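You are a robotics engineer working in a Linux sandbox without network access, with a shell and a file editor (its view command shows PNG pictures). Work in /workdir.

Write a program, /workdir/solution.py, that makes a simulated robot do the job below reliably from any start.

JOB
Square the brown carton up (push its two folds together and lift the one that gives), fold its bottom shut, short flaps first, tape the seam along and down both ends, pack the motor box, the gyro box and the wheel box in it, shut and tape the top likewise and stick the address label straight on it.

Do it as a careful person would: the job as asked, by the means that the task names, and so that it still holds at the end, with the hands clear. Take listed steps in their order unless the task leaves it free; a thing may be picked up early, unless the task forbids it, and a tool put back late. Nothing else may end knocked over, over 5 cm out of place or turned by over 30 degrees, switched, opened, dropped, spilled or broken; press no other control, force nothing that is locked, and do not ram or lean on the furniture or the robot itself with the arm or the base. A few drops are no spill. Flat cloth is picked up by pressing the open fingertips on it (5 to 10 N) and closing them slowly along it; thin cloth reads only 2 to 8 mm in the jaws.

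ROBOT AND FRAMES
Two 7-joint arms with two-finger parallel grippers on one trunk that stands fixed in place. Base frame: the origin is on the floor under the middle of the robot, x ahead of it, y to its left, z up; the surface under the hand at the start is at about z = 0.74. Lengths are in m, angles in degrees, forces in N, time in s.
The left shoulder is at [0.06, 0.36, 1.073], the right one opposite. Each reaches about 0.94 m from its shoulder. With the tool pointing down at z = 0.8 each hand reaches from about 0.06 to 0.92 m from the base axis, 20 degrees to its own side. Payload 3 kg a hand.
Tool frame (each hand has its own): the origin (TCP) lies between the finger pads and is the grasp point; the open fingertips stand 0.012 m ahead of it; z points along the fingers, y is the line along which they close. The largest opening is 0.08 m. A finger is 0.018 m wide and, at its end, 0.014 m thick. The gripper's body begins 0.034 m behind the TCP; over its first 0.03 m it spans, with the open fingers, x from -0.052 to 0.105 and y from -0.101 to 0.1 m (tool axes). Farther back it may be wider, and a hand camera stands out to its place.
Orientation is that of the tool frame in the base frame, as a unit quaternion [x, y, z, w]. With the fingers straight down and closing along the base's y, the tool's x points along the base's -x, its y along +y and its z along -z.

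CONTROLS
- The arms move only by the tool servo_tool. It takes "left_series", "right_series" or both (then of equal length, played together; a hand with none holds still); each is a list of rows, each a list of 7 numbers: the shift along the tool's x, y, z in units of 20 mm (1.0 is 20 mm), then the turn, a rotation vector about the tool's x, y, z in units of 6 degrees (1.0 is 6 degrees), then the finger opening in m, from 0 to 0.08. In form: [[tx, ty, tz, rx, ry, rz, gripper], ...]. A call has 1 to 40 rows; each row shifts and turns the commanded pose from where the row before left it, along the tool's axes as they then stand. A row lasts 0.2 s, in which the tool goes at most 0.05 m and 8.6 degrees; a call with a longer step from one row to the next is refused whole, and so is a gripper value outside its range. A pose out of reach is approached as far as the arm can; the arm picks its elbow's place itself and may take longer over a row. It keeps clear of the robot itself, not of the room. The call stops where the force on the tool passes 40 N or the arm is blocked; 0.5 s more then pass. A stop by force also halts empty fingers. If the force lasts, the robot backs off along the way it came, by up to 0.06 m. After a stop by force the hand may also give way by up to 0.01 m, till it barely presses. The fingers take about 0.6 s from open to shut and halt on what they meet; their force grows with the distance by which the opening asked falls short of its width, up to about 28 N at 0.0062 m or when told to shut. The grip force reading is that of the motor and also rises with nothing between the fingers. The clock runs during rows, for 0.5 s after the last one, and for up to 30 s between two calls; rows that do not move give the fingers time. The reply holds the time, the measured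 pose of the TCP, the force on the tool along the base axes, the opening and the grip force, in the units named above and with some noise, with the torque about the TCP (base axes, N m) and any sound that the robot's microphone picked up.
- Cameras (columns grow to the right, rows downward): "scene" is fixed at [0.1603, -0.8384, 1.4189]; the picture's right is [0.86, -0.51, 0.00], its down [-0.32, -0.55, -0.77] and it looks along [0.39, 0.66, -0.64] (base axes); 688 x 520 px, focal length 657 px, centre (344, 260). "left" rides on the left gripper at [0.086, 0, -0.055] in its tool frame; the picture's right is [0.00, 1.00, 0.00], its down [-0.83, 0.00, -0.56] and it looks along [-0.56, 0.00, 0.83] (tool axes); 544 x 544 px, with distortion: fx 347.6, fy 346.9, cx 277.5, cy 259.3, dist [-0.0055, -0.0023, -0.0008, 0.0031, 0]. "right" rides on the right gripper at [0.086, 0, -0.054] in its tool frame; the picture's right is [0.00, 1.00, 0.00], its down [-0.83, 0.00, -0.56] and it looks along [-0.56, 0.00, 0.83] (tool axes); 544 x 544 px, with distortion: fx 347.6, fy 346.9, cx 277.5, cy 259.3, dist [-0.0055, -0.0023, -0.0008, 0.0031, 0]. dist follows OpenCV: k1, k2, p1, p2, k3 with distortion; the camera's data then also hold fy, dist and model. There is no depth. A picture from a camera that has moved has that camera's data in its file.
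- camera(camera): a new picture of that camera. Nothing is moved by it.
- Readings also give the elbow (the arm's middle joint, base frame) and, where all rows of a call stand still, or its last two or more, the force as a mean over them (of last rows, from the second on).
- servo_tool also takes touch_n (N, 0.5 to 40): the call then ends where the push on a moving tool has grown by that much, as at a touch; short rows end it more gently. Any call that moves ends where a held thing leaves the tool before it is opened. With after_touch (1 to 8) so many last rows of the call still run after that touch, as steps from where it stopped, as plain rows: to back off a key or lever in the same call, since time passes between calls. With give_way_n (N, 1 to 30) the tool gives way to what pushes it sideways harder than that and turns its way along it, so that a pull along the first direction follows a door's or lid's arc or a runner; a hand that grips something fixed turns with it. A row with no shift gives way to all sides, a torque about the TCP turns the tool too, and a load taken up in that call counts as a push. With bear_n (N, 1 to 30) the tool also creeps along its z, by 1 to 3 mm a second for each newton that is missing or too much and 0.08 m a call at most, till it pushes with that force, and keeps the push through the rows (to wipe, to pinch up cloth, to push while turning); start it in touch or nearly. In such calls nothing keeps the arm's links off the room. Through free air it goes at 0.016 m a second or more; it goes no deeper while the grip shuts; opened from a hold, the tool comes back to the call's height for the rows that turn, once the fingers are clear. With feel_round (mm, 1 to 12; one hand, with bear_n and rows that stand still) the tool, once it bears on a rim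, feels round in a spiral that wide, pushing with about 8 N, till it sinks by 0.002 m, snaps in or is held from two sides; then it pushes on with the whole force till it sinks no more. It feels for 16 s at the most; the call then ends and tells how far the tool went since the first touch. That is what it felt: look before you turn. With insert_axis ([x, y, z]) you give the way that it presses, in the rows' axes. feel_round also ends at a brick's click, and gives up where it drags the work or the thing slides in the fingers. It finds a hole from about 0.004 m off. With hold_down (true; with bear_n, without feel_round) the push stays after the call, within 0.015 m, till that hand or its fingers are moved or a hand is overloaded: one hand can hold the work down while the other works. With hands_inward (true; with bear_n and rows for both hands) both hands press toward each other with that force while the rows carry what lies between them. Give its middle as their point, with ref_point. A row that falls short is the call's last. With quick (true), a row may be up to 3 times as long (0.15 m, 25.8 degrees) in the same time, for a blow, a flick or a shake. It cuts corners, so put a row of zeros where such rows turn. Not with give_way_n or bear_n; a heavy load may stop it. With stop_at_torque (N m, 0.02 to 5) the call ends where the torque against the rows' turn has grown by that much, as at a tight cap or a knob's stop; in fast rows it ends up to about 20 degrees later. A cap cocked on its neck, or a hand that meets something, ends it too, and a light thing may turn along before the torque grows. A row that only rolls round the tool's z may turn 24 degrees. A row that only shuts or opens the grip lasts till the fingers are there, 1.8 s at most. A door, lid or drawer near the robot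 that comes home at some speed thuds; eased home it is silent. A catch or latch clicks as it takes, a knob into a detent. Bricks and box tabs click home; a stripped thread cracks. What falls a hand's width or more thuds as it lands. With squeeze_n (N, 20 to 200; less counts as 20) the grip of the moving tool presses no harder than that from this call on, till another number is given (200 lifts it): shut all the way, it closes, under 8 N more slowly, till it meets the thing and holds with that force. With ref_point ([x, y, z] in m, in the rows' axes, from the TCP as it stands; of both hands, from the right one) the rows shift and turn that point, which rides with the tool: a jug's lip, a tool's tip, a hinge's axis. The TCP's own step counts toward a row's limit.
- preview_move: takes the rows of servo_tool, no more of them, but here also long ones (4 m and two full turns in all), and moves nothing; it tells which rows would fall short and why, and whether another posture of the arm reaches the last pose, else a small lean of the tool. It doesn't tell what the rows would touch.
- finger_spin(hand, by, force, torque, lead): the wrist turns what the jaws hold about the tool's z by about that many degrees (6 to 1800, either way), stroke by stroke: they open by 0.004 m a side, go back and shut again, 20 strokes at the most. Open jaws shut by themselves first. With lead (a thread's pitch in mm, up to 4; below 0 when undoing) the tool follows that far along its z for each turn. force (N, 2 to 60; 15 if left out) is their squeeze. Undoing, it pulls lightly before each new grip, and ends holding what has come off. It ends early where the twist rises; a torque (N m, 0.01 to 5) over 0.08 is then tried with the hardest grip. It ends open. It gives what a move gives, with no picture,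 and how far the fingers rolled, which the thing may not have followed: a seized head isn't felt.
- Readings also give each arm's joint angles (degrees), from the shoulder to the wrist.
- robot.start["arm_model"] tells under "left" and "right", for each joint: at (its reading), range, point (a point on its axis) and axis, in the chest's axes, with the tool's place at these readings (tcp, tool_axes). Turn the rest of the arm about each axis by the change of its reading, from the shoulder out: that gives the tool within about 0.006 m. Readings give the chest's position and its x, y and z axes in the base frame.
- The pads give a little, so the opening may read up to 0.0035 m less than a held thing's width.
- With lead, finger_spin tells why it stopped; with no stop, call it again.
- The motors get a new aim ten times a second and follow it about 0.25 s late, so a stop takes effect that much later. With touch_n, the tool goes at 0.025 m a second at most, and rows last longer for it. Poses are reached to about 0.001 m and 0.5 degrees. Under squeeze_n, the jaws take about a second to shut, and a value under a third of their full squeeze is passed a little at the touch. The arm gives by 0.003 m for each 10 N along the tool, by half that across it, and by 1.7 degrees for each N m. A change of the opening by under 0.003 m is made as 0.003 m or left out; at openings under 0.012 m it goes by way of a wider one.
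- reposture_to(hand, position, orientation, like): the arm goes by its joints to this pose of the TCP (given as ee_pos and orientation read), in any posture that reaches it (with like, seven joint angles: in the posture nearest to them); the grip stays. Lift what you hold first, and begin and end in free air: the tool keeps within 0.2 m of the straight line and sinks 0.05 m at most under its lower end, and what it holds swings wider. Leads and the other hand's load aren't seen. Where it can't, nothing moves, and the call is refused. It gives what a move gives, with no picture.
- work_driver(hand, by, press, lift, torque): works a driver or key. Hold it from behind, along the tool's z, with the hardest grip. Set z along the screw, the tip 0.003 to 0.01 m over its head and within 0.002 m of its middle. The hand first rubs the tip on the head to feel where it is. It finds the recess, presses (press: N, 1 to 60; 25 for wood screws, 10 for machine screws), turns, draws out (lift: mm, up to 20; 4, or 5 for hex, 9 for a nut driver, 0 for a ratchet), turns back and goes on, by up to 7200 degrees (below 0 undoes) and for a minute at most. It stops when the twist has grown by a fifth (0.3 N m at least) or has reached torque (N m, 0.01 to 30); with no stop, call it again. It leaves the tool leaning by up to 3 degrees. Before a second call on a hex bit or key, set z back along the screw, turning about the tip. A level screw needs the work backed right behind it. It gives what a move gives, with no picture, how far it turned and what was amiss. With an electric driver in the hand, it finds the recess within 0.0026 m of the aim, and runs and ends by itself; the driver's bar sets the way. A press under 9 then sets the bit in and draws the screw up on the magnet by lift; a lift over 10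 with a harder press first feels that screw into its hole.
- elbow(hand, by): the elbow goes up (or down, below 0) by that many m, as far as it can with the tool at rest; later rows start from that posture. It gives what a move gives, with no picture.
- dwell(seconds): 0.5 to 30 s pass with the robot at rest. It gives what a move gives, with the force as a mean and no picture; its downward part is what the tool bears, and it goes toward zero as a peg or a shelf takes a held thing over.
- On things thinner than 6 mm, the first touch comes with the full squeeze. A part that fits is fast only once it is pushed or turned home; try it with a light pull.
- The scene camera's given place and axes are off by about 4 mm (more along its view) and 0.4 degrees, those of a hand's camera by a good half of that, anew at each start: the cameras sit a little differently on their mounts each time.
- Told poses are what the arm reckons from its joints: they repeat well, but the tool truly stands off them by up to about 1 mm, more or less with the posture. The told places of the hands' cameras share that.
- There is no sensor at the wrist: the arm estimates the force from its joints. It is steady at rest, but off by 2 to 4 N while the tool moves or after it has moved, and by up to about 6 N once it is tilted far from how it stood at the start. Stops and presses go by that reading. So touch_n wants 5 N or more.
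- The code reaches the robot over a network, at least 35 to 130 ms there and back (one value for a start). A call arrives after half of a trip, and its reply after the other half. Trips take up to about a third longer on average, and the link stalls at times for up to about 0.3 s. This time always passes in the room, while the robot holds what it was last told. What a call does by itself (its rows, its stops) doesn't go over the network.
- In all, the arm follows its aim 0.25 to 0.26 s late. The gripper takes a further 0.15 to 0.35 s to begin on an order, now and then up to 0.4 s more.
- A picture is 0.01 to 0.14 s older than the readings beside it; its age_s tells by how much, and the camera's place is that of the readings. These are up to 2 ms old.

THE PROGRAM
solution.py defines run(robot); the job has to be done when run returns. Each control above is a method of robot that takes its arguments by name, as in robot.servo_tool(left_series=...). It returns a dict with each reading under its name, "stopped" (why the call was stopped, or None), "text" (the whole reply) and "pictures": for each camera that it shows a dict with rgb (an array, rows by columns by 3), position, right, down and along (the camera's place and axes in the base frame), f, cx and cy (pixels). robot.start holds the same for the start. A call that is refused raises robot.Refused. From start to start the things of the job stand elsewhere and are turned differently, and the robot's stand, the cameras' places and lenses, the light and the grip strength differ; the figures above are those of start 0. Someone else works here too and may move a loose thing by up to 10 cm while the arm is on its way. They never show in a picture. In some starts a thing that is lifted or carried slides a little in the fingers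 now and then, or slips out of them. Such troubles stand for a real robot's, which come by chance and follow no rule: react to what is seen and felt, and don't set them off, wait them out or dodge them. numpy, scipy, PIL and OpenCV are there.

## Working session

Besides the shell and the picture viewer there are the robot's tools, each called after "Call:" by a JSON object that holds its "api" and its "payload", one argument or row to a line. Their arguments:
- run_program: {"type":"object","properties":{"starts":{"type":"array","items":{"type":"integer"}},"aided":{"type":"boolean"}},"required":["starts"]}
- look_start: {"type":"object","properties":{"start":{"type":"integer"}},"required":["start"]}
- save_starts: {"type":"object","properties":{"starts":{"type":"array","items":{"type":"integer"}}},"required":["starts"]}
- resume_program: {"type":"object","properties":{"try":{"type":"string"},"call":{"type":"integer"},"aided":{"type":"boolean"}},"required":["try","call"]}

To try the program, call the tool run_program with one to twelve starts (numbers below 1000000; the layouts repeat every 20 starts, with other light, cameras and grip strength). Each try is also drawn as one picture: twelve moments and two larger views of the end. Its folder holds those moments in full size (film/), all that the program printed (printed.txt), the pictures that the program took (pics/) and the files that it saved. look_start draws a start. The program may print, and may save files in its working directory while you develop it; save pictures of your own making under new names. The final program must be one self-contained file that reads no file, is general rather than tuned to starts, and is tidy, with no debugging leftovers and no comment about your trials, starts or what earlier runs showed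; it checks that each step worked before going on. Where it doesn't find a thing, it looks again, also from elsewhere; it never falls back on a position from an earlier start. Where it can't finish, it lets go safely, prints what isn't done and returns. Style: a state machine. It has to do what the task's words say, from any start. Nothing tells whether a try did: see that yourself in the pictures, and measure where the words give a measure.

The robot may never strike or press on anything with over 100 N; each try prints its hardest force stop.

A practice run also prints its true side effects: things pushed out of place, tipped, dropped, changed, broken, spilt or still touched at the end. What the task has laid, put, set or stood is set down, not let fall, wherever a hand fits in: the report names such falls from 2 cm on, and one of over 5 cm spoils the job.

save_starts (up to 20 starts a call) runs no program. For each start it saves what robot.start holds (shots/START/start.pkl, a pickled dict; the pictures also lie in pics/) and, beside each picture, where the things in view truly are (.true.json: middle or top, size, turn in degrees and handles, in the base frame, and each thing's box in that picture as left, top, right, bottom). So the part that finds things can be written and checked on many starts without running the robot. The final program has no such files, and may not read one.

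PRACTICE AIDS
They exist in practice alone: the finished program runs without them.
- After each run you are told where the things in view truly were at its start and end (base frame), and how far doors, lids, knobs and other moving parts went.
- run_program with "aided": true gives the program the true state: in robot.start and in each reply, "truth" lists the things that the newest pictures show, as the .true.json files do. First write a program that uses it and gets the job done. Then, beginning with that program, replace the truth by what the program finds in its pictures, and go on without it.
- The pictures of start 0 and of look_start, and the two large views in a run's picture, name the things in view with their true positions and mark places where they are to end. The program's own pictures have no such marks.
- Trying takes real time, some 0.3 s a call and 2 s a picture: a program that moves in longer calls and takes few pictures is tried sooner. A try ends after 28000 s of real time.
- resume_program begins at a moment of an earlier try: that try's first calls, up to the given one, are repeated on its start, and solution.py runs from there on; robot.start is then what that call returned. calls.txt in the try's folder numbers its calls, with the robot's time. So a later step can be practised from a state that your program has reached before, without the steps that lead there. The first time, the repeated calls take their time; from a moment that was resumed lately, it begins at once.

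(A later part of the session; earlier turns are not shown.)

```bash
cd /workdir; head -c 18000 src/f_job.py
```

```text
# ---------------------------------------------------------------- the job

def station(x, z, lean, lever=0.0):
    return vec(x, z, lean, lever)


class Roller:
    """Leads the tape gun's roller over the carton and learns from its touch where it truly is.

    A station tells where the roller is, how the gun leans, and by what angle the hand is turned on beyond that.
    That levers the handle in the jaws, which is the only way to press hard enough on an end wall.
    """

    def __init__(self, arms, carton, grip, start):
        self.arms, self.carton, self.grip, self.station = arms, carton, grip, station(*start)
        self.skew = np.clip(handy_yaw(carton.p) - carton.yaw, 0, 12)
        self.slid = 0.0  # how much farther the gun sticks out of the hand than it should
        self.gap = arms.gap(RIGHT)
        self.lever = np.interp(arms.reading[RIGHT + "_finger_force"], (20, 29), (17, 6))

    def go(self, *stops):
        stops = [station(*stop) for stop in stops]
        way = [self.carton @ gun_at(x, z, lean, self.skew) @ self.grip.shifted(-self.slid * X) @ twist(Z, lever)
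               for x, z, lean, lever in close_stations(self.station, *stops)]
        self.station = stops[-1]
        self.arms.persist({RIGHT: way + way[-1:]}, tries=2)

    def give(self):
        """How far the roller stays behind its aim, in the carton's axes."""
        roller = self.grip.inverse()(ROLLER)
        return (self.arms.pose(RIGHT)(roller) - self.arms.aim[RIGHT](roller)) @ self.carton.R

    def bear(self, give):
        """Presses the roller on the lid till the arm and the jaws together give by that much."""
        for _ in range(7):
            levered = (self.arms.gap(RIGHT) - self.gap) / FINGER_WIDTH
            excess = self.give()[2] + levered * abs((gun_at(*self.station[:3]) @ self.grip).p[0] - self.station[0]) - give
            if abs(excess) < 0.001:
                return
            self.slid += np.clip(excess, -0.0055, 0.012) / cos(self.station[2])
            self.go(self.station + station(-0.0015, 0, 0))
        raise Trouble("the roller did not find the lid")

    def roll_on_wall(self, x, start, stop, lean):
        """Rolls from start to stop on an end wall, ever harder till the tape is heard to unwind."""
        for _ in range(3):
            self.go((x, start, lean, np.sign(x) * (self.lever - 4)))
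            self.arms.heard = ""
            self.go((x, stop, lean, np.sign(x) * self.lever))
            if "rip" in self.arms.heard:
                return
            self.lever += 4
        raise Trouble("the tape did not stick")

    def climb(self, goal):
        """Leads the roller over the far edge to that x: upward while it is held back, else onward."""
        for _ in range(14):
            if self.give()[0] > 0.003:
                self.slid += 0.003
                self.go(self.station)
            elif self.station[0] > goal:
                self.go(self.station - station(0.004, 0, 0))
            else:
                return
        raise Trouble("the roller did not get over the edge")

    def cut(self):
        """Tips the gun forward till its blade is heard to part the tape."""
        x, z, lean, lever = self.station
        self.arms.heard = ""
        for by in range(8, 29, 4):
            self.go((x, z - 0.0004 * (by + 2), lean + by, lever - by / 8))
            if "snap" in self.arms.heard:
                return
        raise Trouble("the tape was not cut")

    def leave(self):
        """Takes the gun off the carton, up and to the right."""
        x, z, lean, _ = self.station
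        clear = x + math.copysign(0.022, x) * (z < LID)
        self.go((clear, z, lean), (clear, LID + 0.05, 0.6 * lean), (np.clip(x, -LENGTH, LENGTH), LID + 0.08, 0))
        self.arms.shift([RIGHT], vec(-x, -0.15, 0))


STEPS = ("square the carton up", "fold the bottom shut", "tape the bottom", *(f"pack the {name}" for name in BOXES),
         "fold the top shut", "tape the top", "stick the label on")
MOST_TROUBLES = 5  # in one state at one stage of the job


class Job:
    """The state machine. A state looks, checks the step before it, does its own and returns the next state.

    After trouble the job goes on with self.fallback, which is the same state unless that has named another.
    """

    def __init__(self, robot):
        self.arms = Arms(robot)
        self.mount_errors = dict.fromkeys(HANDS, ORIGIN)
        self.whites = dict.fromkeys(HANDS)
        self.room = self.flat = self.tube = self.shear = self.carton = self.flaps = self.bench = self.fallback = None
        self.end = "bottom"
        self.stacks = {-1: 0.0, 1: 0.0}  # of boxes at the carton's near and far ends
        self.done = set()
        self.visits, self.troubles = Counter(), Counter()
        self.visit = 0

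    def run(self):
        state = self.survey
        while state:
            state = self.step(state)
        self.let_go()
        undone = [step for step in STEPS if step not in self.done]
        if self.room and self.room.gun_away:
            undone.append("put the tape gun back")
        print("Not done: " + ", ".join(undone) + "." if undone else "The job is done.")

    def step(self, state):
        stage = state.__name__, self.end, sum(step.startswith("pack") for step in self.done)
        self.visits[stage] += 1
        self.visit, self.fallback = self.visits[stage], state
        try:
            return state()
        except Trouble as trouble:
            print(f"{state.__name__}: {trouble}")
            self.troubles[stage] += 1
            return self.fallback if self.troubles[stage] < MOST_TROUBLES else None

    def let_go(self):
        """Sets down what a hand still holds and takes the hands away."""
        with suppress(Trouble):
            self.arms.set_down(HANDS)
        with suppress(Trouble):
            self.arms.park()

    # -- looking

    def picture(self, hand):
        arms = self.arms
        arms.dwell(0.5)
        view = View(arms.robot.camera(camera=hand)["pictures"][hand], arms.pose(hand), arms.gap(hand), self.whites[hand])
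        self.whites[hand] = view.white
        return view.correct(self.mount_errors[hand])

    def look(self, viewpoints):
        self.arms.set_down(viewpoints)
        self.arms.travel({hand: within_reach(hand, pose) for hand, pose in viewpoints.items()}, opening=0.08)
        return [self.picture(hand) for hand in viewpoints]

    def overview(self):
        """Views of the whole table, by the hands in turn, and from elsewhere at each visit."""
        aside = (0, 0.05, -0.05)[(self.visit - 1) % 3]
        return [view for x, elevation in ((0.45, 84), (0.66, 78))
                for view in self.look({hand: viewpoint(vec(x, y + aside, TABLE), 180, elevation, 0.5)
                                       for hand, y in ((LEFT, 0.06), (RIGHT, -0.34))})]

    def search(self, name, shapes, ys):
        """The key of the shape in which a thing has come to rest beside the carton, and its pose."""
        room = self.room

        def of_table(views):
            self.arms.park()
            return [view.without_floor(room.front, room.left) for view in views]

        def likeliest(views, xs, ys):
            carton = map(self.carton, carton_shape(self.carton.p[2] - TABLE, 0, self.flaps.values()))
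            for part in [*carton, *(block.outline() for block in room.box_blocks(name))]:
                for view in views:
                    view.hide(part)
            return find_likeliest(views, shapes, xs, ys)

        views = of_table(self.overview())
        self.carton, self.flaps = find_carton(views, self.carton, self.flaps)
        x, y, _ = likeliest(views, (room.front, room.leaflet.p[0] + 0.05), ys)[1].p
        views = [view for attempt in range(3) for view in self.look({LEFT if y > -0.15 else RIGHT: above((x, y), attempt)})]
        return likeliest(of_table(views), (x - 0.1, x + 0.1), (y - 0.1, y + 0.1))

    def seek(self, viewpoints, finder):
        """What the finder sees from the first of a few viewpoints that shows it."""
        for attempt in range(2):
            with suppress(Unseen):
                return finder(self.look(viewpoints(attempt)))
        return finder(self.look(viewpoints(2)))

    def see(self, hand, shape, last_seen):
        return self.seek(lambda attempt: {hand: above(last_seen(shape.mark), attempt)},
                         lambda views: find_near(views, shape, last_seen))

    def see_flat(self):
        self.flat = self.seek(lambda attempt: {RIGHT: above(self.flat.p + 0.03 * X, attempt)}, find_flat)
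        return self.flat

    def see_tube(self):
        guess = self.tube
        self.tube, self.shear = self.seek(lambda attempt: around(guess, attempt), lambda views: find_tube(views, guess))
        return self.tube

    def see_carton(self):
        for _ in range(2):
            guess = self.carton
            self.carton, self.flaps = self.seek(lambda attempt: around(guess, attempt),
                                                lambda views: find_carton(views, guess, self.flaps))
            if apart(guess, self.carton) < 0.04:
                break
        return self.carton

    def check(self, condition, trouble, fallback):
        if not condition:
            self.fallback = fallback
            raise Trouble(trouble)

    # -- moving

    def work(self, frame, beats, **options):
        return self.arms.move(at(frame, beats), **options)

    def reach(self, frame, beat, **options):
        self.arms.travel({hand: frame @ pose for hand, pose in beat.items()}, **options)

    def carry(self, frames, beat, **options):
        """Moves a frame through those poses while the hands keep their places in it."""
        self.arms.move({hand: [frame @ pose for frame in frames] for hand, pose in beat.items()}, **options)

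    def check_clamp(self):
        expect(self.arms.squeeze() > 0.002, "the carton is not between the hands", Lost)

    def slide(self, hand, way, touch):
        """From just above, presses the fingertips on a thing and draws it along; touch is the hand's pose in its frame."""
        self.carry([way[0].shifted(0.003 * Z)], {hand: touch}, step=0.012)
        self.carry([way[0].shifted(-0.004 * Z)], {hand: touch}, step=0.003)
        self.arms.persist({hand: [frame.shifted(-0.004 * Z) @ touch for frame in between(way)]}, step=0.009)
        self.arms.shift([hand], 0.04 * Z, step=0.015)

    def shift_box(self, name, way, touch, opening):
        self.arms.travel({LEFT: (way[0] @ touch).shifted(0.05 * Z)}, opening=opening)
        find_again([self.picture(LEFT)], self.room.box_shape(name), self.room.boxes[name])
        self.slide(LEFT, way, touch)
        self.room.boxes[name] = self.see(LEFT, self.room.box_shape(name), way[-1])

    # -- states: making ready

    def survey(self):
        views = self.overview()
        for hand, own in zip(HANDS, (views[0::2], views[1::2])):
            error = find_mount_error(own)
            self.mount_errors[hand] = self.mount_errors[hand] + error
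            for view in own:
                view.correct(error)
        front, left = find_table(views)
        self.flat = find_flat(views)
        self.room = Room(front, left, find_leaflet(views, front), find(views, GUN, WORK_X, (-0.7, -0.2)),
                         find(views, FEEDER, WORK_X, (-0.25, 0.35)),
                         {name: find(views, box_shape(name, size), WORK_X, (-0.3, 0.35)) for name, size in BOXES.items()})
        self.arms.park()
        return self.make_room

    def make_room(self):
        self.fallback = self.survey
        shift = self.visit <= 6 and self.room.box_in_the_way(self.flat)
        if not shift:
            self.arms.park([LEFT])
            return self.place_flat
        self.shift_box(*shift)
        return self.make_room

    def place_flat(self):
        self.fallback = self.survey
        flat = self.see_flat()
        way = [level(flat), *self.room.place_to_square(flat).way]
        if apart(flat, way[-1]) < 0.004 and flat.angle_to(way[-1]) < 2 or self.visit > 6:
            return self.square_up
        touch = Pose(vec(0, 0, TABLE + 0.023), turned(Z, -way[0].blend(way[-1], 0.5).yaw) @ DOWN)
        self.arms.travel({RIGHT: (way[0] @ touch).shifted(0.05 * Z)}, opening=0.08)
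        find_again([self.picture(RIGHT)], FLAT, flat, 0.025)
        last = way[-1].p - way[-2].p
        beyond = place(*(way[-1].p + last * 0.003 / max(np.linalg.norm(last), 0.003)),
                       way[-1].yaw + np.clip(wrap(way[-1].yaw - way[0].yaw), -3, 3))
        self.slide(RIGHT, way + [beyond], touch)
        self.flat = way[-1].shifted(TABLE * Z)
        return self.place_flat

    # -- states: squaring the carton and standing it up

    def square_up(self):
        arms, flat = self.arms, self.flat
        self.fallback = self.survey
        self.reach(flat.shifted(0.05 * Z), at_both_folds(), opening=0.04)
        find_again([self.picture(hand) for hand in HANDS], FLAT, flat)
        self.work(flat.shifted(0.008 * Z), [at_both_folds()], step=0.02)
        self.work(flat, [at_both_folds()], step=0.003)
        self.work(flat, [{LEFT: backstop(-0.007)}], step=0.0015, touch_n=6)
        floor = (flat.inverse() @ arms.aim[LEFT]).p[2] - backstop().p[2] + 0.0003
        self.work(flat, [{LEFT: backstop(floor), RIGHT: at_right_fold(0.138, 0.0082)}], step=0.004)
        self.tube, self.fallback = flat @ TUBE_ON_FLAT, self.place_tube
        for stretch in ((2, 48, 2), (48, 58, 1), (58, 68, 1), (68, 98, 2)):
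            beats = [{LEFT: backstop(floor + rise), RIGHT: at_right_fold(x, z)} for x, z, rise in map(opening_arc, span(*stretch))]
            arms.persist(at(flat, beats), tries=4)
        base = flat @ place(-0.023, 0, 0)
        self.work(flat, backing_off(floor + 0.014), step=0.03)
        for hand in HANDS:
            arms.shift([hand], 0.015 * Z)
            self.work(base, [{hand: on_top_wall(103, rise)[hand]} for rise in (0.02, 0.001)], step=0.006)
        self.overbend(base, 103)
        return self.place_tube

    def overbend(self, base, start):
        """Leans the tube past square and holds it so, since it springs back."""
        self.work(base, [on_top_wall(angle) for angle in span(start, OVERBEND, 2)])
        self.arms.dwell(10)
        self.work(base, [on_top_wall(angle, 0.008 * ramp(angle, 125, 95)) for angle in span(OVERBEND, 95, 4)])
        self.arms.shift(HANDS, 0.05 * Z, step=0.01)

    def square_again(self):
        self.fallback = self.place_tube
        base = level(self.tube) @ place(-WIDTH * sin(self.shear), 0, TABLE)
        self.arms.park()
        self.reach(base, on_top_wall(90 - self.shear, 0.03), opening=0.04)
        self.work(base, [on_top_wall(90 - self.shear, 0.001)], step=0.004)
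        self.overbend(base, 90 - self.shear)
        return self.place_tube

    def place_tube(self):
        self.fallback = self.turn_to_bench if self.carton else self.survey
        tube = self.see_tube()
        self.check(self.shear < 11, "the carton is not square", self.square_again)
        self.done.add("square the carton up")
        self.fallback = self.place_tube
        goal = self.room.place_to_tip(tube).way[0].shifted(ON_SIDE * Z)
        if apart(tube, goal) < 0.004 and tube.angle_to(goal) < 2 or self.visit > 2:
            return self.stand_up
        self.arms.park()
        self.reach(tube, tube_hold(0.025, 0.06), opening=HOLD_OPENING)
        with self.arms.undone_on_trouble():
            self.work(tube, [tube_hold(0.015)], step=0.02)
            self.work(tube, [tube_hold(-0.004)], step=0.004)
            self.check_clamp()
            self.carry(between([tube, tube.shifted(0.09 * Z), goal.shifted(0.09 * Z)]), tube_hold(-0.004))
            self.check_clamp()
            self.work(goal, [tube_hold(-0.004, 0.012)], step=0.012)
            self.work(goal, [tube_hold(-0.004)], step=0.004)
        self.tube = goal
        self.work(goal, [tube_hold(0.015)], step=0.006)
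        self.work(goal, [tube_hold(0.025, 0.06)])
        return self.place_tube

    def stand_up(self):
        tube, goal = self.tube, self.room.place_to_stand().way[0].shifted(ON_FLAPS * Z)
        lifted, stood = tube.shifted(0.12 * Z), goal @ twist(X, -90)
        self.carton, self.flaps, self.fallback = goal @ twist(Z, 180), dict.fromkeys(FLAPS, 0), self.place_tube
        self.arms.park()
        self.reach(tube.shifted(0.1 * Z), tube_clamp(0.03), opening=CLAMP_OPENING)
        with self.arms.undone_on_trouble():
            self.work(tube, [tube_clamp(0.018)], step=0.025)
            self.work(tube, [tube_clamp(-0.004)], step=0.004)
            self.work(lifted, [tube_clamp(-0.004)], step=0.012)
            self.check_clamp()
            self.carry([lifted.blend(goal.shifted(0.08 * Z), share) @ twist(X, -90 * share) for share in span(0, 1, 1 / 18)],
                       tube_clamp(-0.004))
            self.check_clamp()
            self.work(stood.shifted(0.015 * Z), [tube_clamp(-0.004)], step=0.015)
            self.work(stood, [tube_clamp(-0.004)], step=0.005)
        self.fallback = self.turn_to_bench
        self.work(stood, [tube_clamp(0.018)], step=0.006)
        self.work(stood.shifted(0.15 * Z), [tube_clamp(0.05)])
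        self.arms.park()
        return self.turn_to_bench

    def turn_to_bench(self):
        arms, carton = self.arms, self.see_carton()
        bench = self.bench = self.bench or self.room.bench("bottom").way[0].shifted(ON_FLAPS * Z)
        if apart(carton, bench) < 0.012 and carton.angle_to(bench) < 5 or self.visit > 4:
            return self.fold_short_flaps
        arms.travel({LEFT: PARK[LEFT], RIGHT: carton @ flap_pinch(0.06)}, opening=0.04)
        with arms.undone_on_trouble():
            self.work(carton, [{RIGHT: flap_pinch()}], step=0.02)
            arms.grip(RIGHT, 0)
            self.carry([carton, *between([carton, bench])], {RIGHT: flap_pinch(0.012)})
            self.work(bench, [{RIGHT: flap_pinch()}], step=0.004)
        self.carton = bench
        arms.grip(RI
```

```bash
cd /workdir; tail -c +18001 src/f_job.py
```

```text
GHT, 0.025)
        self.work(bench, [{RIGHT: flap_pinch(0.07)}])
        return self.turn_to_bench

    # -- states: shutting an end

    def folded(self, *flaps):
        return all(self.flaps[flap] > 25 for flap in flaps)

    def fold_short_flaps(self):
        arms = self.arms
        carton = self.see_carton() if self.end == "top" or self.visit > 1 else self.carton
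        arc, way = [(0.005, 0.047), (0.021, 0.036)], [(0.03, 0.023), (0.03, -0.007)]
        if self.end == "bottom":
            way += [(0.026, -0.022), (0.02, -0.03), (0.014, -0.034)]
        arms.park()
        arms.reposture(RIGHT, within_reach(RIGHT, carton @ on_short_flaps(-0.018, 0.19)[RIGHT]), ELBOW_OUT)
        self.reach(carton, on_short_flaps(-0.018, 0.1), opening=SHORT_OPENING, height=0)
        with arms.undone_on_trouble():
            self.work(carton, [on_short_flaps(-0.018, 0.052)], step=0.02)
            self.work(carton, [on_short_flaps(*stop) for stop in arc + way], step=0.005)
        arms.dwell(6)
        self.work(carton, [on_short_flaps(*stop) for stop in way[::-1]], step=0.008)
        self.work(carton, [on_short_flaps(0.03, 0.055), on_short_flaps(-0.01, 0.1)])
        arms.travel({LEFT: PARK[LEFT]}, height=0)
        self.flaps.update(far=60, near=60)
        return self.fold_long_flaps

    def fold_long_flaps(self):
        arms, carton = self.arms, self.see_carton()
        self.check(self.folded("far", "near"), "a short flap stayed up", self.fold_short_flaps)
        first = max(min(self.flaps["left"], self.flaps["right"], 0) - 14, -85)
        over, beside = on_long_flaps(first, 0.08, 0.018), on_long_flaps(first, 0, 0.018 * ramp(first, -40, -70))
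        sweep = [on_long_flaps(angle) for angle in span(first - 1, 55, 5)]
        arms.park()
        if self.end == "bottom":
            self.reach(carton, over, opening=0.06)
            self.work(carton, [beside], step=0.02)
            self.work(carton, sweep)
        else:
            self.reach(carton, {LEFT: on_both_short_flaps(0.09), RIGHT: over[RIGHT]}, opening=0.08)
            self.work(carton, [{LEFT: on_both_short_flaps(-0.004), RIGHT: beside[RIGHT]}], step=0.008)
            self.work(carton, [{RIGHT: beat[RIGHT]} for beat in sweep])
            self.work(carton, [{LEFT: pose} for pose in (on_both_short_flaps(0.08).shifted(0.07 * Y), over[LEFT], beside[LEFT])], step=0.015)
            self.work(carton, [{LEFT: beat[LEFT]} for beat in sweep])
        self.flaps.update(left=50, right=50)
        self.work(carton, [on_long_flaps(angle) for angle in span(55, 92, 5)])
        arms.dwell(4)
        self.work(carton, [on_long_flaps(angle) for angle in span(92, 30, 10)] + [on_long_flaps(25, 0.08)])
        return self.hold_shut

    # -- states: taping an end

    def hold_shut(self):
        """Holds the long flaps down with the left hand, and looks where that has left the carton."""
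        self.flaps.update(left=50, right=50)
        arms, carton = self.arms, self.see_carton()
        self.check(self.folded("left", "right"), "a long flap stayed up", self.fold_long_flaps)
        arms.park()
        self.reach(carton, {LEFT: across_seam(0.08), RIGHT: across_far_end(0.08)}, opening=0.06)
        self.work(carton, [{RIGHT: across_far_end(-0.004)}], step=0.007)
        self.work(carton, [{LEFT: across_seam(-0.012)}], step=0.007)
        view, = self.look({RIGHT: from_the_right(carton)})
        for part in hand_parts(arms.gap(LEFT)):
            view.hide(arms.pose(LEFT)(corners(*part)))
        seen, flaps = find_carton([view], carton, dict.fromkeys(FLAPS, 90))
        self.carton = seen if apart(carton, seen) > 0.009 or carton.angle_to(seen) > 4 else carton.blend(seen, 0.3)
        expect(min(flaps.values()) > 70, "the flaps are not held shut")
        self.done.add(f"fold the {self.end} shut")
        return self.take_gun

    def take_gun(self):
        arms, room = self.arms, self.room
        room.gun = self.see(RIGHT, GUN, room.gun)
        arms.travel({RIGHT: (room.gun @ GUN_GRIP).shifted(0.07 * Z)}, opening=GUN_OPENING)
        room.gun = find_again([self.picture(RIGHT)], GUN, room.gun)
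        room.gun_away, self.fallback = True, self.put_gun_back
        with arms.undone_on_trouble():
            arms.move({RIGHT: [room.gun @ GUN_GRIP]}, step=0.01)
            arms.grip(RIGHT, 0, squeeze_n=FULL_SQUEEZE)
            expect(0.017 < arms.gap(RIGHT) < 0.027, "the tape gun was missed")
            arms.move({RIGHT: gun_raised(room.gun, GUN_GRIP)}, step=0.02)
        return self.tape

    def tape(self):
        arms, carton = self.arms, self.carton
        self.fallback = self.put_gun_back
        start = (LENGTH + BOARD + 0.03, LID + 0.06, 10)
        arms.travel({RIGHT: (carton @ gun_at(0.08, LID + 0.07, 0) @ GUN_GRIP).shifted(-0.18 * carton.R[:, 1])}, height=1.1)
        arms.move({RIGHT: [carton @ gun_at(*start) @ GUN_GRIP]}, step=0.03)
        grip = find_gun_grip(self.picture(RIGHT))
        expect(grip.angle_to(GUN_GRIP) < 12, "the tape gun has tipped in the fingers")
        roller = Roller(arms, carton, grip, start)
        try:
            self.roll_tape_on(roller)
        finally:
            roller.leave()
        return self.put_gun_back

    def roll_tape_on(self, roller):
        """Up the far end, along the seam and down the near end, while the left hand holds the carton."""
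        carton, end, top = self.carton, LENGTH + BOARD, LID
        roller.go((end + 0.028, top - TAIL, FAR_LEAN))
        roller.roll_on_wall(end + ROLLER_RADIUS, top - TAIL, top - 0.026, FAR_LEAN)
        roller.go((end + ROLLER_RADIUS, top - 0.003, 10, roller.lever + 2))
        roller.slid += CREEP * roller.lever
        roller.go((end + ROLLER_RADIUS, top, 12, 3), (end + 0.007, top + 0.013, 15))
        roller.climb(end - 0.009)
        roller.go((end - 0.013, top + 0.0065, 15))
        roller.bear(0.0042)
        roller.go((end - 0.075, top + 0.0065, 15))
        self.work(carton, [{LEFT: across_seam(0.05)}], step=0.015)
        way = [across_seam(0.05).shifted(0.1 * Y), beside_seam(0.04).shifted(0.04 * Y), beside_seam(0.01)]
        self.work(carton, [{LEFT: pose} for pose in way], opening=0.08)
        self.work(carton, [{LEFT: beside_seam(-0.009)}], step=0.005)
        roller.go((-0.03, top + 0.007, -10), (-end + 0.025, top + 0.0055, -38), (-end + 0.012, top + 0.0055, -46))
        roller.bear(0.0046)
        roller.go((-end + 0.002, top + 0.0055, -50), (-end - 0.007, top + 0.009, -55), (-end - 0.017, top + 0.004, -55),
                  (-end - 0.015, top - 0.006, -55), (-end - 0.006, top - 0.01, -55, -1))
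        roller.roll_on_wall(-end - 0.008, top - 0.018, top - TAIL + 0.004, -55)
        roller.cut()

    def put_gun_back(self):
        arms, gun = self.arms, self.room.gun
        if arms.holds(RIGHT):
            arms.travel({RIGHT: gun_raised(gun, GUN_GRIP)[-1]}, height=1.1)
            grip = find_gun_grip(self.picture(RIGHT)) if self.visit < 3 else GUN_GRIP
            arms.move({RIGHT: gun_raised(gun, grip.shifted(-0.008 * X))[::-1]}, step=0.012)
            arms.grip(RIGHT, GUN_OPENING)
            arms.shift([RIGHT], 0.08 * Z)
        self.flaps, self.fallback = dict.fromkeys(FLAPS, 90), self.find_gun
        arms.park([LEFT])
        find_again(self.look({RIGHT: above(gun(ROLL))}), GUN, gun, 0.03)
        self.room.gun_away = False
        return self.check_tape

    def find_gun(self):
        """Looks for the gun that has slipped away, and brings it a step nearer to lying in its place."""
        room, shapes = self.room, {rest: fallen_gun_shape(rest) for rest in GUN_RESTS}
        rest, gun = self.search(GUN.name, shapes, (room.right - 0.15, 0))
        lies = gun @ GUN_RESTS[rest]
        if apart(lies, room.gun) < 0.03 and lies.angle_to(room.gun) < 12:
            room.gun, room.gun_away = lies, False
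            return self.check_tape
        self.check(self.visit < 10, "the tape gun cannot be brought back", self.check_tape)
        shift = room.gun_hemmed_in(rest, gun, self.carton)
        if shift:
            self.drag_gun(*shift)
        else:
            self.check(rest in LYING, "the tape gun is out of reach", self.check_tape)
            self.lift_gun(gun @ at_handle_end(rest))
            self.lay_gun_down()
        return self.find_gun

    def drag_gun(self, way, touch, opening):
        arms = self.arms
        self.reach(way[0].shifted(0.08 * Z), {RIGHT: touch}, opening=opening)
        self.work(way[0].shifted(0.025 * Z), [{RIGHT: touch}], step=0.01)
        self.work(way[0].shifted(-0.015 * Z), [{RIGHT: touch}], step=0.0015, touch_n=6)
        pressing = way[0].inverse() @ arms.aim[RIGHT].shifted(-0.002 * Z)
        self.carry(way[:1] + between(way), {RIGHT: pressing}, step=0.009, bear_n=10)
        arms.settle([RIGHT])

    def lift_gun(self, hand):
        """Lifts the gun by the end of its handle, so that it swings down between the fingers and hangs above the carton."""
        arms = self.arms
        arms.travel({RIGHT: hand.shifted(0.1 * Z)}, opening=GUN_OPENING)
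        arms.move({RIGHT: [hand]}, step=0.01)
        arms.grip(RIGHT, 0, squeeze_n=LIGHT_SQUEEZE)
        expect(arms.holds(RIGHT), "the tape gun was missed")
        rises = 0.2, self.carton.p[2] + 0.4 - hand.p[2]
        arms.move({RIGHT: [within_reach(RIGHT, hand.shifted(rise * Z)) for rise in rises]}, step=0.015)

    def lay_gun_down(self):
        """Swings the hanging gun's nose forward, sets it on the table and lowers the handle into its place."""
        arms, home, shifts = self.arms, self.room.gun, laying_down()
        ahead = -shifts[-1][0]
        arms.travel({RIGHT: within_reach(RIGHT, home @ over_handle_end(ahead, 0.31, 0))}, height=arms.aim[RIGHT].p[2])
        arms.move({RIGHT: [within_reach(RIGHT, home @ over_handle_end(ahead, 0.31, lean)) for lean in (30, 55, 30, 0)]}, turn=5)
        self.work(home, [{RIGHT: over_handle_end(ahead, 0.2, 0)}], touch_n=6)
        rise = arms.aim[RIGHT].p[2] - home.p[2]
        self.work(home, [{RIGHT: over_handle_end(ahead + x, rise + z, 0)} for x, _, z in shifts] + [{RIGHT: over_handle_end(0, 0.003, 12)}], step=0.01)
        arms.grip(RIGHT, GUN_OPENING)

    def check_tape(self):
        carton = self.see_carton()
        taped = any(is_taped(self.look(facing_ends(carton, attempt)), carton) for attempt in range(3))
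        self.check(taped and min(self.flaps.values()) > 70, "the tape does not hold the seam from end to end", self.hold_shut)
        self.done.add(f"tape the {self.end}")
        return self.turn_over if self.end == "bottom" else self.take_label

    # -- states: packing

    def turn_over(self):
        arms = self.arms
        carton = self.see_carton() if self.visit > 1 else self.carton
        upright, goal = carton @ twist(Y, 180), self.room.bench("top").way[0].shifted(ON_BOTTOM * Z)
        lifted, high = carton.shifted(0.1 * Z), place(0.53, -0.17, 0.985, 10)
        arms.park()
        arms.reposture(LEFT, upright.shifted(0.17 * Z) @ side_clamp(-25, 0.05)[LEFT], WRIST_ACROSS)
        self.reach(upright.shifted(0.07 * Z), side_clamp(-30, 0.04), opening=0.06, height=0)
        with arms.undone_on_trouble():
            self.work(upright, [side_clamp(-45, 0.02)], step=0.02)
            self.work(upright, [side_clamp(-45, -0.006)], step=0.004)
            self.carry([pose @ twist(Y, 180) for pose in (lifted, high)], side_clamp(-45, -0.006), step=0.015)
            self.check_clamp()
            self.work(high @ twist(Y, 180), [side_clamp(lean, -0.006) for lean in span(-45, -1, 5)])
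            self.carry([high @ twist(Y, angle) for angle in span(-180, 0, 6)], side_clamp(-1, -0.006))
            self.work(high, [side_clamp(lean, -0.006) for lean in span(0, 30, 5)])
            self.check_clamp()
            self.carry([goal.shifted(rise * Z) for rise in (0.13, 0.02)], side_clamp(30, -0.006), step=0.015)
            self.work(goal, [side_clamp(30, -0.006)], step=0.004)
        self.carton, self.flaps, self.end, self.fallback = goal, dict.fromkeys(FLAPS, 0), "top", self.splay
        self.work(goal, [side_clamp(30, 0.02)], step=0.006)
        self.work(goal.shifted(0.16 * Z), [side_clamp(30, 0.06)])
        arms.park()
        return self.splay

    def splay(self):
        """Bends the long top flaps outward, so that a hand fits between them."""
        arms, carton = self.arms, self.see_carton()
        arms.park()
        self.reach(carton, in_long_flaps(16, 0.05), opening=0.06)
        with arms.undone_on_trouble():
            self.work(carton, [in_long_flaps(16)], step=0.01)
            self.work(carton, [in_long_flaps(angle) for angle in span(16, -85, 6)])
        arms.dwell(5)
        self.flaps.update(left=-47, right=-47)
        self.work(carton, [in_long_flaps(angle) for angle in span(-85, -15, 10)] + [in_long_flaps(-15, 0.07)])
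        return self.pack

    def pack(self):
        arms, room, carton = self.arms, self.room, self.see_carton()
        self.check(max(self.flaps["left"], self.flaps["right"]) < -25, "a long flap did not stay open", self.splay)
        name = next(iter(room.boxes))
        size, shape, self.fallback = room.sizes[name], room.box_shape(name), self.find_box
        end = min(self.stacks, key=lambda end: max(self.stacks[end] + size[2], STACK))
        arms.park()
        room.boxes[name] = self.see(LEFT, shape, room.boxes[name])
        shift = self.visit <= 3 and room.box_hemmed_in(name, carton)
        if shift:
            self.shift_box(name, *shift)
        arms.travel({LEFT: room.grasp(name, carton)[0].shifted(0.06 * Z)}, opening=size[1] + GRASP_SLACK)
        room.boxes[name] = find_again([self.picture(LEFT)], shape, room.boxes[name])
        hand, clear = room.grasp(name, carton)
        body = (hand.inverse() @ room.boxes[name])(corners(-size / 2, size / 2))
        with arms.undone_on_trouble():
            arms.move({LEFT: [hand.shifted(0.03 * Z), hand]}, step=0.012)
            arms.grip(LEFT, 0, squeeze_n=BOX_SQUEEZE)
            expect(abs(arms.gap(LEFT) - size[1] + 0.002) < 0.005, f"the {name} was missed")
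            if clear < SCANT / 2:
                carton, _ = find_carton(self.look({RIGHT: from_the_right(carton)}), carton, self.flaps)
                arms.park([RIGHT])
            arms.travel({LEFT: carton @ in_carton(end, 0.17)}, height=0.96)
            slipped = find_slip(self.picture(LEFT), name, body, [X, Z])(body)
            slid, sunk = (slipped - body)[:, 0].mean(), slipped[:, 2].max() - body[:, 2].max()
            expect(abs(slid) < 0.016 and sunk < 0.02, f"the {name} has slid in the fingers")
            spot, top = carton @ place(end * np.clip(slid, -0.008, 0.008), 0, 0), FLOOR + self.stacks[end] + size[2]
            self.work(spot, [{LEFT: in_carton(end, max(0.06, top + 0.04))}], step=0.02)
            self.work(spot, [{LEFT: in_carton(end, max(top + max(sunk - 0.005, 0), 0.002))}], step=0.005, touch_n=15)
            expect(arms.aim[LEFT].p[2] - carton.p[2] < SHORT_HINGE + sunk, f"the {name} does not go in")
        arms.grip(LEFT, size[1] + 0.006)
        self.work(spot, [{LEFT: in_carton(end, 0.16)}], step=0.02)
        expect(self.picture(LEFT).shows(name, (carton @ in_carton(end, top + 0.004))(body)), f"the {name} is not in the carton")
        return self.packed(name, end, size[2])

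    def packed(self, name, end, height):
        del self.room.boxes[name]
        self.stacks[end] += height
        self.done.add(f"pack the {name}")
        return self.pack if self.room.boxes else self.fold_short_flaps

    def find_box(self):
        """Looks for the box that is due; if it has slipped away, it may lie in the carton or on another of its faces."""
        room, carton = self.room, self.see_carton()
        name = next(iter(room.boxes))
        self.arms.park([LEFT])
        with suppress(Unseen):
            return self.packed(name, find_in_carton(self.look({RIGHT: above(carton.p)}), name, carton), STACK)
        sizes = [vec(*np.delete(BOXES[name], up), BOXES[name][up]) for up in range(3)]
        shapes = {up: box_shape(name, size) for up, size in enumerate(sizes)}
        up, room.boxes[name] = self.search(name, shapes, (room.gun.p[1] + 0.1, room.left))
        room.sizes[name] = sizes[up]
        return self.pack

    # -- states: the label

    def take_label(self):
        arms, room = self.arms, self.room
        arms.park()
        room.feeder = self.see(LEFT, FEEDER, room.feeder)
        label = find_label([self.picture(LEFT)], room.feeder)
        arms.travel({LEFT: label @ on_label(-0.075, 0.05, 38)}, opening=0.06)
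        close = find_label([self.picture(LEFT)], room.feeder)
        expect(apart(label, close) < 0.012, "the label has moved")
        label = label.blend(close, 0.5)
        with arms.undone_on_trouble():
            self.work(label, [{LEFT: on_label(-0.065, 0.018, 38)}], step=0.015)
            self.work(label, [{LEFT: on_label(-0.031, 0.018, 38)}], step=0.006)
        arms.grip(LEFT, 0)
        self.work(label, [{LEFT: on_label(-0.028, 0.045, 38)}, {LEFT: on_label(-0.02, 0.09, 38)}], step=0.006)
        expect(not self.picture(LEFT).shows("white", label(LABEL / 2 + 0.015 * X)), "the label stayed on the feeder")
        return self.stick_label

    def stick_label(self):
        """Lays the label's free end on the lid."""
        spot = self.carton @ LABEL_ON_CARTON
        self.reach(spot, {LEFT: on_label(-0.011, 0.09, 42)}, height=1.0)
        way = ((-0.011, 0.063, 42), (-0.021, 0.05, 45), (-0.028, 0.035, 49), (-0.0314, 0.021, 52))
        self.work(spot, [{LEFT: on_label(*stop)} for stop in way], step=0.004)
        return self.release_label

    def release_label(self):
        """Holds the label's free end down with the right hand while the left lets go."""
        arms, spot = self.arms, self.carton @ LABEL_ON_CARTON
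        arms.travel({RIGHT: spot @ label_press(0.06, 0.05, 35)}, opening=0.02, height=1.0)
        self.work(spot, [{RIGHT: label_press(0.03, 0.012, 35)}], step=0.01)
        self.work(spot, [{RIGHT: label_press(0.03, -0.004, 35)}], step=0.004)
        arms.grip(LEFT, 0.008)
        self.fallback = self.press_label
        self.work(spot, [{LEFT: on_label(-0.045, 0.024, 52)}, {LEFT: on_label(-0.07, 0.03, 52)}], step=0.004)
        self.work(spot, [{LEFT: on_label(-0.085, 0.05, 52).shifted(0.05 * Y)}, {LEFT: on_label(-0.085, 0.1, 52).shifted(0.17 * Y)}], step=0.02)
        self.work(spot, [{RIGHT: label_press(0.03, 0.03, 35)}], step=0.01)
        return self.press_label

    def press_label(self):
        spot = self.carton @ LABEL_ON_CARTON
        self.arms.park([LEFT])
        self.reach(spot, {RIGHT: label_press(0.033, 0.03)}, opening=0.02, height=0)
        for x in (0.033, 0.011, -0.011, -0.033):
            self.work(spot, [{RIGHT: label_press(x, z)} for z in (0.012, -0.0035, -0.0035, 0.012)], step=0.004)
        self.arms.park()
        return self.check_label

    def check_label(self):
        spot = self.see_carton() @ LABEL_ON_CARTON
        self.arms.park([LEFT])
        self.fallback = self.take_label
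        label = self.seek(lambda attempt: {RIGHT: above(spot.p, attempt)},
                          lambda views: fit_shape(views, STUCK_LABEL, [spot.p], spot.yaw + span(-90, 90, 6)))
        self.check(abs(wrap(label.yaw - spot.yaw, 180)) < 8, "the label is crooked", None)
        self.done.add("stick the label on")
        return None


def run(robot):
    Job(robot).run()
```

```bash
cd /workdir; cp -r src src_old_118; cat dev/extra_std.py; cat dev/build.sh; cat dev/sub.py; cat dev/harness.py | head -120; ls tries 2>/dev/null | tail -3; ls
```

```text
_take=Job.tape
def tape(self):
    print('      r [grip force]',self.arms.reading['right_finger_force']); return _take(self)
Job.tape=tape
#!/bin/bash
cd /workdir; echo "$@" > dev/stop
cat src/a_base.py src/b_arms.py src/c_moves.py src/d_eyes.py src/e_room.py src/f_job.py dev/harness.py dev/ctruth.py dev/truth.py dev/extra.py > solution.py; python3 -m py_compile solution.py
OMP_NUM_THREADS=1 python3 -c "import runpy,os; os.chdir('/tmp'); runpy.run_path('/workdir/solution.py')" || echo BUILD BROKEN
def sub(f,a,b):
    f='/workdir/src/'+f; s=open(f).read(); assert s.count(a)==1,(f,s.count(a),a); open(f,'w').write(s.replace(a,b))
def cut(f,a,b,new):
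    f='/workdir/src/'+f; s=open(f).read(); assert s.count(a)==1,(f,s.count(a),a); i=s.index(a); j=s.index(b,i+1) if b else len(s); open(f,'w').write(s[:i]+new+s[j:])

# ================= dev harness
import pickle, glob, builtins, sys, os, traceback, time as _time
np.set_printoptions(suppress=True,linewidth=200,precision=4)
_log=open('log.txt','w')
def print(*a,**k): builtins.print(*a,file=_log,flush=True)
class Spy:
    def __init__(s,r): s.r=r; s.start=r.start; s.n=0; s.state=''; s.T={}
    def __getattr__(s,k):
        f=getattr(s.r,k)
        if not callable(f) or k in('preview_move','Refused'): return f
        def g(*a,**kw):
            s.n+=1; r=f(*a,**kw); s.reply=r
            if k=='camera':
                T={t['name'].replace('brown carton','C').strip():t for t in r.get('truth',[]) if 'centre' in t}
                pic=r['pictures'][kw['camera']]
                if getattr(s,'keep',True):
                    os.makedirs('data',exist_ok=True)
                    c=kw['camera']; A=s.job.arms; s.T.update(T); s.last=T
                    pickle.dump(dict(T=T,state=s.state,cam=c,hand=tuple(A.pose(c)) if c in HANDS else None,gap=A.gap(c) if c in HANDS else 0,err=s.job.mount_errors.get(c),white=s.job.whites.get(c),carton=tuple(s.job.carton or ()),pic={k:v for k,v in pic.items() if k!='rgb'},png=cv2.imencode('.png',pic['rgb'])[1]),open('data/%03d_%s_%s.pkl'%(s.n,s.state,kw['camera']),'wb'))
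            else:
                extra=[l for l in r['text'].split('\n') if ('out of reach' in l or 'itself' in l)]
                if r['stopped'] and 'changed by' not in r['stopped']: print('   STOP',s.n,r['stopped'][:300])
                snd=[r[k] for k in r if 'heard' in k and r[k] and (VERB or str(r[k]).replace('rip','').strip(', '))]
                if snd and getattr(s,'sounds',True): print('   SOUND',s.n,snd)
                if extra: print('   NOTE',s.n,str(extra)[:300])
            return r
        return g
def tline(T):
    s=''
    for n,t in sorted(T.items()):
        if n.startswith('C ') and 'now' in t and abs(t['now'])>1.6 and n not in('C back wall',) and not(n=='C right wall' and 'C left wall' in T): s+=' %s=%g'%(''.join(w[0] for w in n.split()[1:]),t['now'])
    if 'C' in T: s+=' | C %s yaw %s tilt %s'%(T['C']['centre'],T['C']['yaw'],T['C']['tilt'])
    return s
def peek(job,*cams,tag=''):
    L=job.arms.reading; f=lambda v,n:' '.join('%.*f'%(n,x) for x in v); T={}
    job.robot.keep=False
    for c in (cams or ('left','right')):
        if c: T.update({t['name'].replace('brown carton','C').strip():t for t in job.robot.camera(camera=c).get('truth',[]) if 'centre' in t})
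    job.robot.keep=True
    print('  %d t=%.0f %s'%(job.robot.n,L['time_s'],tag),*['%s[%s] F[%s] g%.1f j4=%.0f|'%(h[0],f(L[h+'_ee_pos'],3),f(L[h+'_ft_force'],0),1000*L[h+'_finger_gap'],L[h+'_joint angles'][3]) for h in HANDS],*[L[k] for k in L if 'heard' in k],tline(T))
    return T
def joints(job):
    L=job.arms.reading
    for h in HANDS: print('     ',h[0],np.round(L[h+'_joint angles']).astype(int),'elbow',np.round(L[h+'_elbow'],2))
def plain(o):
    if isinstance(o,Pose): return ('__pose__',o.p,o.R)
    if isinstance(o,Counter): return o
    if isinstance(o,dict): return {k:plain(v) for k,v in o.items()}
    if type(o) in(list,tuple): return type(o)(plain(v) for v in o)
    if type(o).__name__ in('Room',): return ('__obj__',type(o).__name__,plain(o.__dict__))
    return o
def unplain(o):
    if type(o) is tuple and len(o)==3 and isinstance(o[0],str):
        if o[0]=='__pose__': return Pose(o[1],o[2])
        if o[0]=='__obj__': x=object.__new__(globals()[o[1]]); x.__dict__.update(unplain(o[2])); return x
    if isinstance(o,Counter): return o
    if isinstance(o,dict): return {k:unplain(v) for k,v in o.items()}
    if type(o) in(list,tuple): return type(o)(unplain(v) for v in o)
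    return o
def mark(job,name):
    L=job.arms.reading
    job.arms.dwell(0.5); L=job.arms.reading
    pickle.dump(dict(t=L['time_s'],p=np.r_[L['left_ee_pos'],L['right_ee_pos']],state=name,n=job.robot.n,
        job=plain({k:v for k,v in job.__dict__.items() if k not in('robot','arms') and not callable(v) or isinstance(v,Pose)}),arms=plain(dict(aim=job.arms.aim,opening=job.arms.opening))),open('ck_%03d_%s.pkl'%(job.robot.n,name),'wb'))
    print('==',name,'call',job.robot.n,'t=%.0f'%L['time_s']); job.robot.state=name
def resume(job):
    st=job.robot.start
    if st['time_s']==0: return None
    key=np.r_[st['left_ee_pos'],st['right_ee_pos']]
    for f in sorted(glob.glob('/workdir/runs/*/ck_*_*.pkl'),reverse=True):
        c=pickle.load(open(f,'rb'))
        if 'job' in c and abs(c['t']-st['time_s'])<0.35 and np.abs(c['p']-key).max()<0.0015:
            job.__dict__.update(unplain(c['job'])); job.arms.__dict__.update(unplain(c['arms'])); job.robot.n=c['n']; print('resumed',f); job.robot.state=c['state']
            if job.room: job.room.__dict__.setdefault('sizes',dict(BOXES)); job.room.__dict__.setdefault('gun_away',c['state'] in('tape','put_gun_back'))
            if 'stacks' not in c['job']: job.stacks[-1]=sum(BOXES[n][2] for n in('motor box','gyro box') if 'pack the '+n in job.done)
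            return getattr(job,c['state'])
    raise RuntimeError('no checkpoint')
__pycache__
dev
pics
runs
shots
solution.py
src
src_old1
src_old_064
src_old_104
src_old_106
src_old_114
src_old_118
start0
tmp
```

```bash
cd /workdir; sed -n 120,200p dev/harness.py; cat dev/extra.py; cat dev/truth.py | head -80; sed -n 66,120p dev/harness.py | head -80
```

```text
def run(robot):
    job=Job(Spy(robot)); job.robot=job.arms.robot; SPY[0]=job.robot; job.robot.job=job
    c=pickle.load(open('/workdir/runs/115_start110/ck_117_square_up.pkl','rb')); job.__dict__.update(unplain(c['job']))
    A=job.arms; flat=frame=job.flat; A.opening={h:0.04 for h in HANDS}
    def rep():
        job.robot.keep=False; T={t['name'].replace('brown carton','C').strip():t for t in job.robot.camera(camera='right').get('truth',[]) if 'centre' in t}
        T.update({t['name'].replace('brown carton','C').strip():t for t in job.robot.camera(camera='left').get('truth',[]) if 'centre' in t})
        print('  ',job.robot.n,*['%s %s give %s F %s T %s'%(h[0],np.round(1e3*frame.inverse()(A.pose(h).p),1)[::2],np.round(1e3*(A.pose(h).p-A.aim[h].p)@frame.R,1),np.round(vec(*A.reading[h+'_ft_force'])@frame.R),np.round(vec(*A.reading[h+'_ft_torque'])@frame.R,1)) for h in HANDS],'lw',T.get('C left wall',{}).get('now') or T.get('C back wall',{}).get('now'),np.round(1e3*frame.inverse()(T['C']['centre'])) if 'C' in T else '',T['C']['tilt'] if 'C' in T else '')
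    rep()
    floor=(flat.inverse() @ A.aim[LEFT]).p[2] - backstop().p[2]; print(floor)
    for a in range(16,30,1):
        x,z,rise=opening_arc(a)
        try: job.work(flat,[{LEFT: backstop(floor + rise), RIGHT: at_right_fold(x, z)}],step=0.002)
        except Trouble as e: print(e)
        rep()

SPY=[None]; QUAL=[0]
_fit=fit
def fit(*a):
    r=_fit(*a); QUAL[0]=r[1]; return r
def _wrap(name,report):
    f=globals()[name]
    def g(*a,**k):
        try: r=f(*a,**k)
        except Trouble as e: print('   %d %s: %s q%.2f'%(SPY[0].n,name,e,QUAL[0])); raise
        T={}
        for v in a[0]: T.update(getattr(v,'T',{}))
        print('   %d %s'%(SPY[0].n,report(r,T,*a)))
        return r
    globals()[name]=g
def _shape(P,T,views,shape,*a):
    n=shape.name; e=''
    try:
        if n=='carton': t=T['C']; Q=place(*t['centre'][:2],TABLE,t['yaw'])@place(0.069,0,0)
        elif n=='tape gun': t=T['red tape gun']; Q=place(*t['centre'][:2],GUN_HEIGHT,t['yaw'])@place(-0.0523,-0.0173,0)
        elif n=='label feeder': t=T['address label']; Q=place(*t['centre'][:2],0.815,t['yaw']+90)@place(0.038,0,0)
        elif n=='label': t=T['address label']; Q=place(*t['centre'][:2],0.833,t['yaw']+90)
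        else: t=T[n]; Q=place(*t['centre'],t['yaw'])
        e='err '+perr(P,Q,shape.period)
    except KeyError: pass
    q=agreement(views,[(c,w,[P(p) for p in ps]) for c,w,ps in shape.layers])
    if SPY[0].state in('find_gun','find_box'): e='votes %.0f'%q[0]
    return '%s at %.3f %.3f %.0f %s q%.2f'%(n,*P.p[:2],P.yaw,e,q[0]/max(q[1],1))
def _tube(r,T,*a):
    e=''
    try: Q,sh=true_tube(T); e='err %s (%.1f)'%(perr(r[0],Q),sh)
    except Exception: pass
    return 'tube at %.3f %.3f %.0f shear %.1f %s q%.2f'%(*r[0].p[:2],r[0].yaw,r[1],e,QUAL[0])
def _carton(r,T,*a):
    e=''; fs=lambda d:' '.join('%.0f'%x for x in d.values())
    try: Q,fl=true_carton(T,r[0]); e='(%s) err %s sh %s'%(fs(fl),perr(r[0],Q),T.get('C left wall',{}).get('now'))
    except Exception: pass
    return 'carton at %.3f %.3f %.0f flaps %s %s q%.2f'%(*r[0].p[:2],r[0].yaw,fs(r[1]),e,QUAL[0])
_wrap('fit_shape',_shape); _wrap('find_tube',_tube); _wrap('find_carton',_carton); _wrap('is_taped',lambda r,*a:'taped %s'%r)
_picture=Job.picture
def picture(self,hand):
    v=_picture(self,hand); v.T=self.robot.last; g=v.T.get('red tape gun')
    if g and hand==RIGHT and self.arms.holds(RIGHT):
        a,b=1e3*v.hand.inverse()(g['centre'])-vec(-35,17,0),1e3*v.hand.inverse()(g["handles"][0])-vec(59,0,0)
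        if max(np.abs(a).max(),np.abs(b).max())>2.5: print('   gun in hand',np.round(a),np.round(b))
    return v
Job.picture=picture
_leave=Roller.leave
def leave(self): print('   roller skew %.0f slid %.1f gap %.1f'%(self.skew,1e3*self.slid,1e3*self.arms.gap(RIGHT))); _leave(self)
Roller.leave=leave
_cc=Job.check_clamp
def cc(self):
    if self.arms.squeeze()<0.005: print('   squeeze %.1f'%(1e3*self.arms.squeeze()))
    _cc(self)
Job.check_clamp=cc
VERB=False
def run(robot):
    job=Job(Spy(robot)); job.robot=job.arms.robot; SPY[0]=job.robot; job.robot.job=job; state=resume(job); first=state is not None; state=state or job.survey
    stop=open('/workdir/dev/stop').read().split()
    try:
        while state:
            if not first: mark(job,state.__name__)
            if state.__name__ in stop and not first: break
            first=False; n=sum(job.troubles.values())
            state=job.step(state)
            if sum(job.troubles.values())>n:
                peek(job,'scene','left','right'); joints(job)
                if 'trouble' in stop: break
        else: job.let_go()
    except Exception as e: print('FAIL',traceback.format_exc()[-700:])
    print('end',job.robot.n,job.arms.reading['time_s'],'not done:',[s for s in STEPS if s not in job.done])
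_fih=find_slip
def find_slip(view,name,body,w):
    r=_fih(view,name,body,w); e=''
    if name in view.T: e='true %s tilt %s'%(np.round(1e3*(view.hand.inverse()(view.T[name]['centre'])-body.mean(0)),1),view.T[name].get('tilt'))
    if name!='red' or r.angle_to(twist(Z,0))>1.2: print('   in hand',name,np.round(1e3*(r(body)-body).mean(0),1),round(r.angle_to(twist(Z,0)),1),'q%.2f'%QUAL[0],e)
    return r

_search=Job.search
def search(self,name,shapes,*a):
    print('==',name,'call',job.robot.n,'t=%.0f'%L['time_s']); job.robot.state=name
def resume(job):
    st=job.robot.start
    if st['time_s']==0: return None
    key=np.r_[st['left_ee_pos'],st['right_ee_pos']]
    for f in sorted(glob.glob('/workdir/runs/*/ck_*_*.pkl'),reverse=True):
        c=pickle.load(open(f,'rb'))
        if 'job' in c and abs(c['t']-st['time_s'])<0.35 and np.abs(c['p']-key).max()<0.0015:
            job.__dict__.update(unplain(c['job'])); job.arms.__dict__.update(unplain(c['arms'])); job.robot.n=c['n']; print('resumed',f); job.robot.state=c['state']
            if job.room: job.room.__dict__.setdefault('sizes',dict(BOXES)); job.room.__dict__.setdefault('gun_away',c['state'] in('tape','put_gun_back'))
            if 'stacks' not in c['job']: job.stacks[-1]=sum(BOXES[n][2] for n in('motor box','gyro box') if 'pack the '+n in job.done)
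            return getattr(job,c['state'])
    raise RuntimeError('no checkpoint')
```

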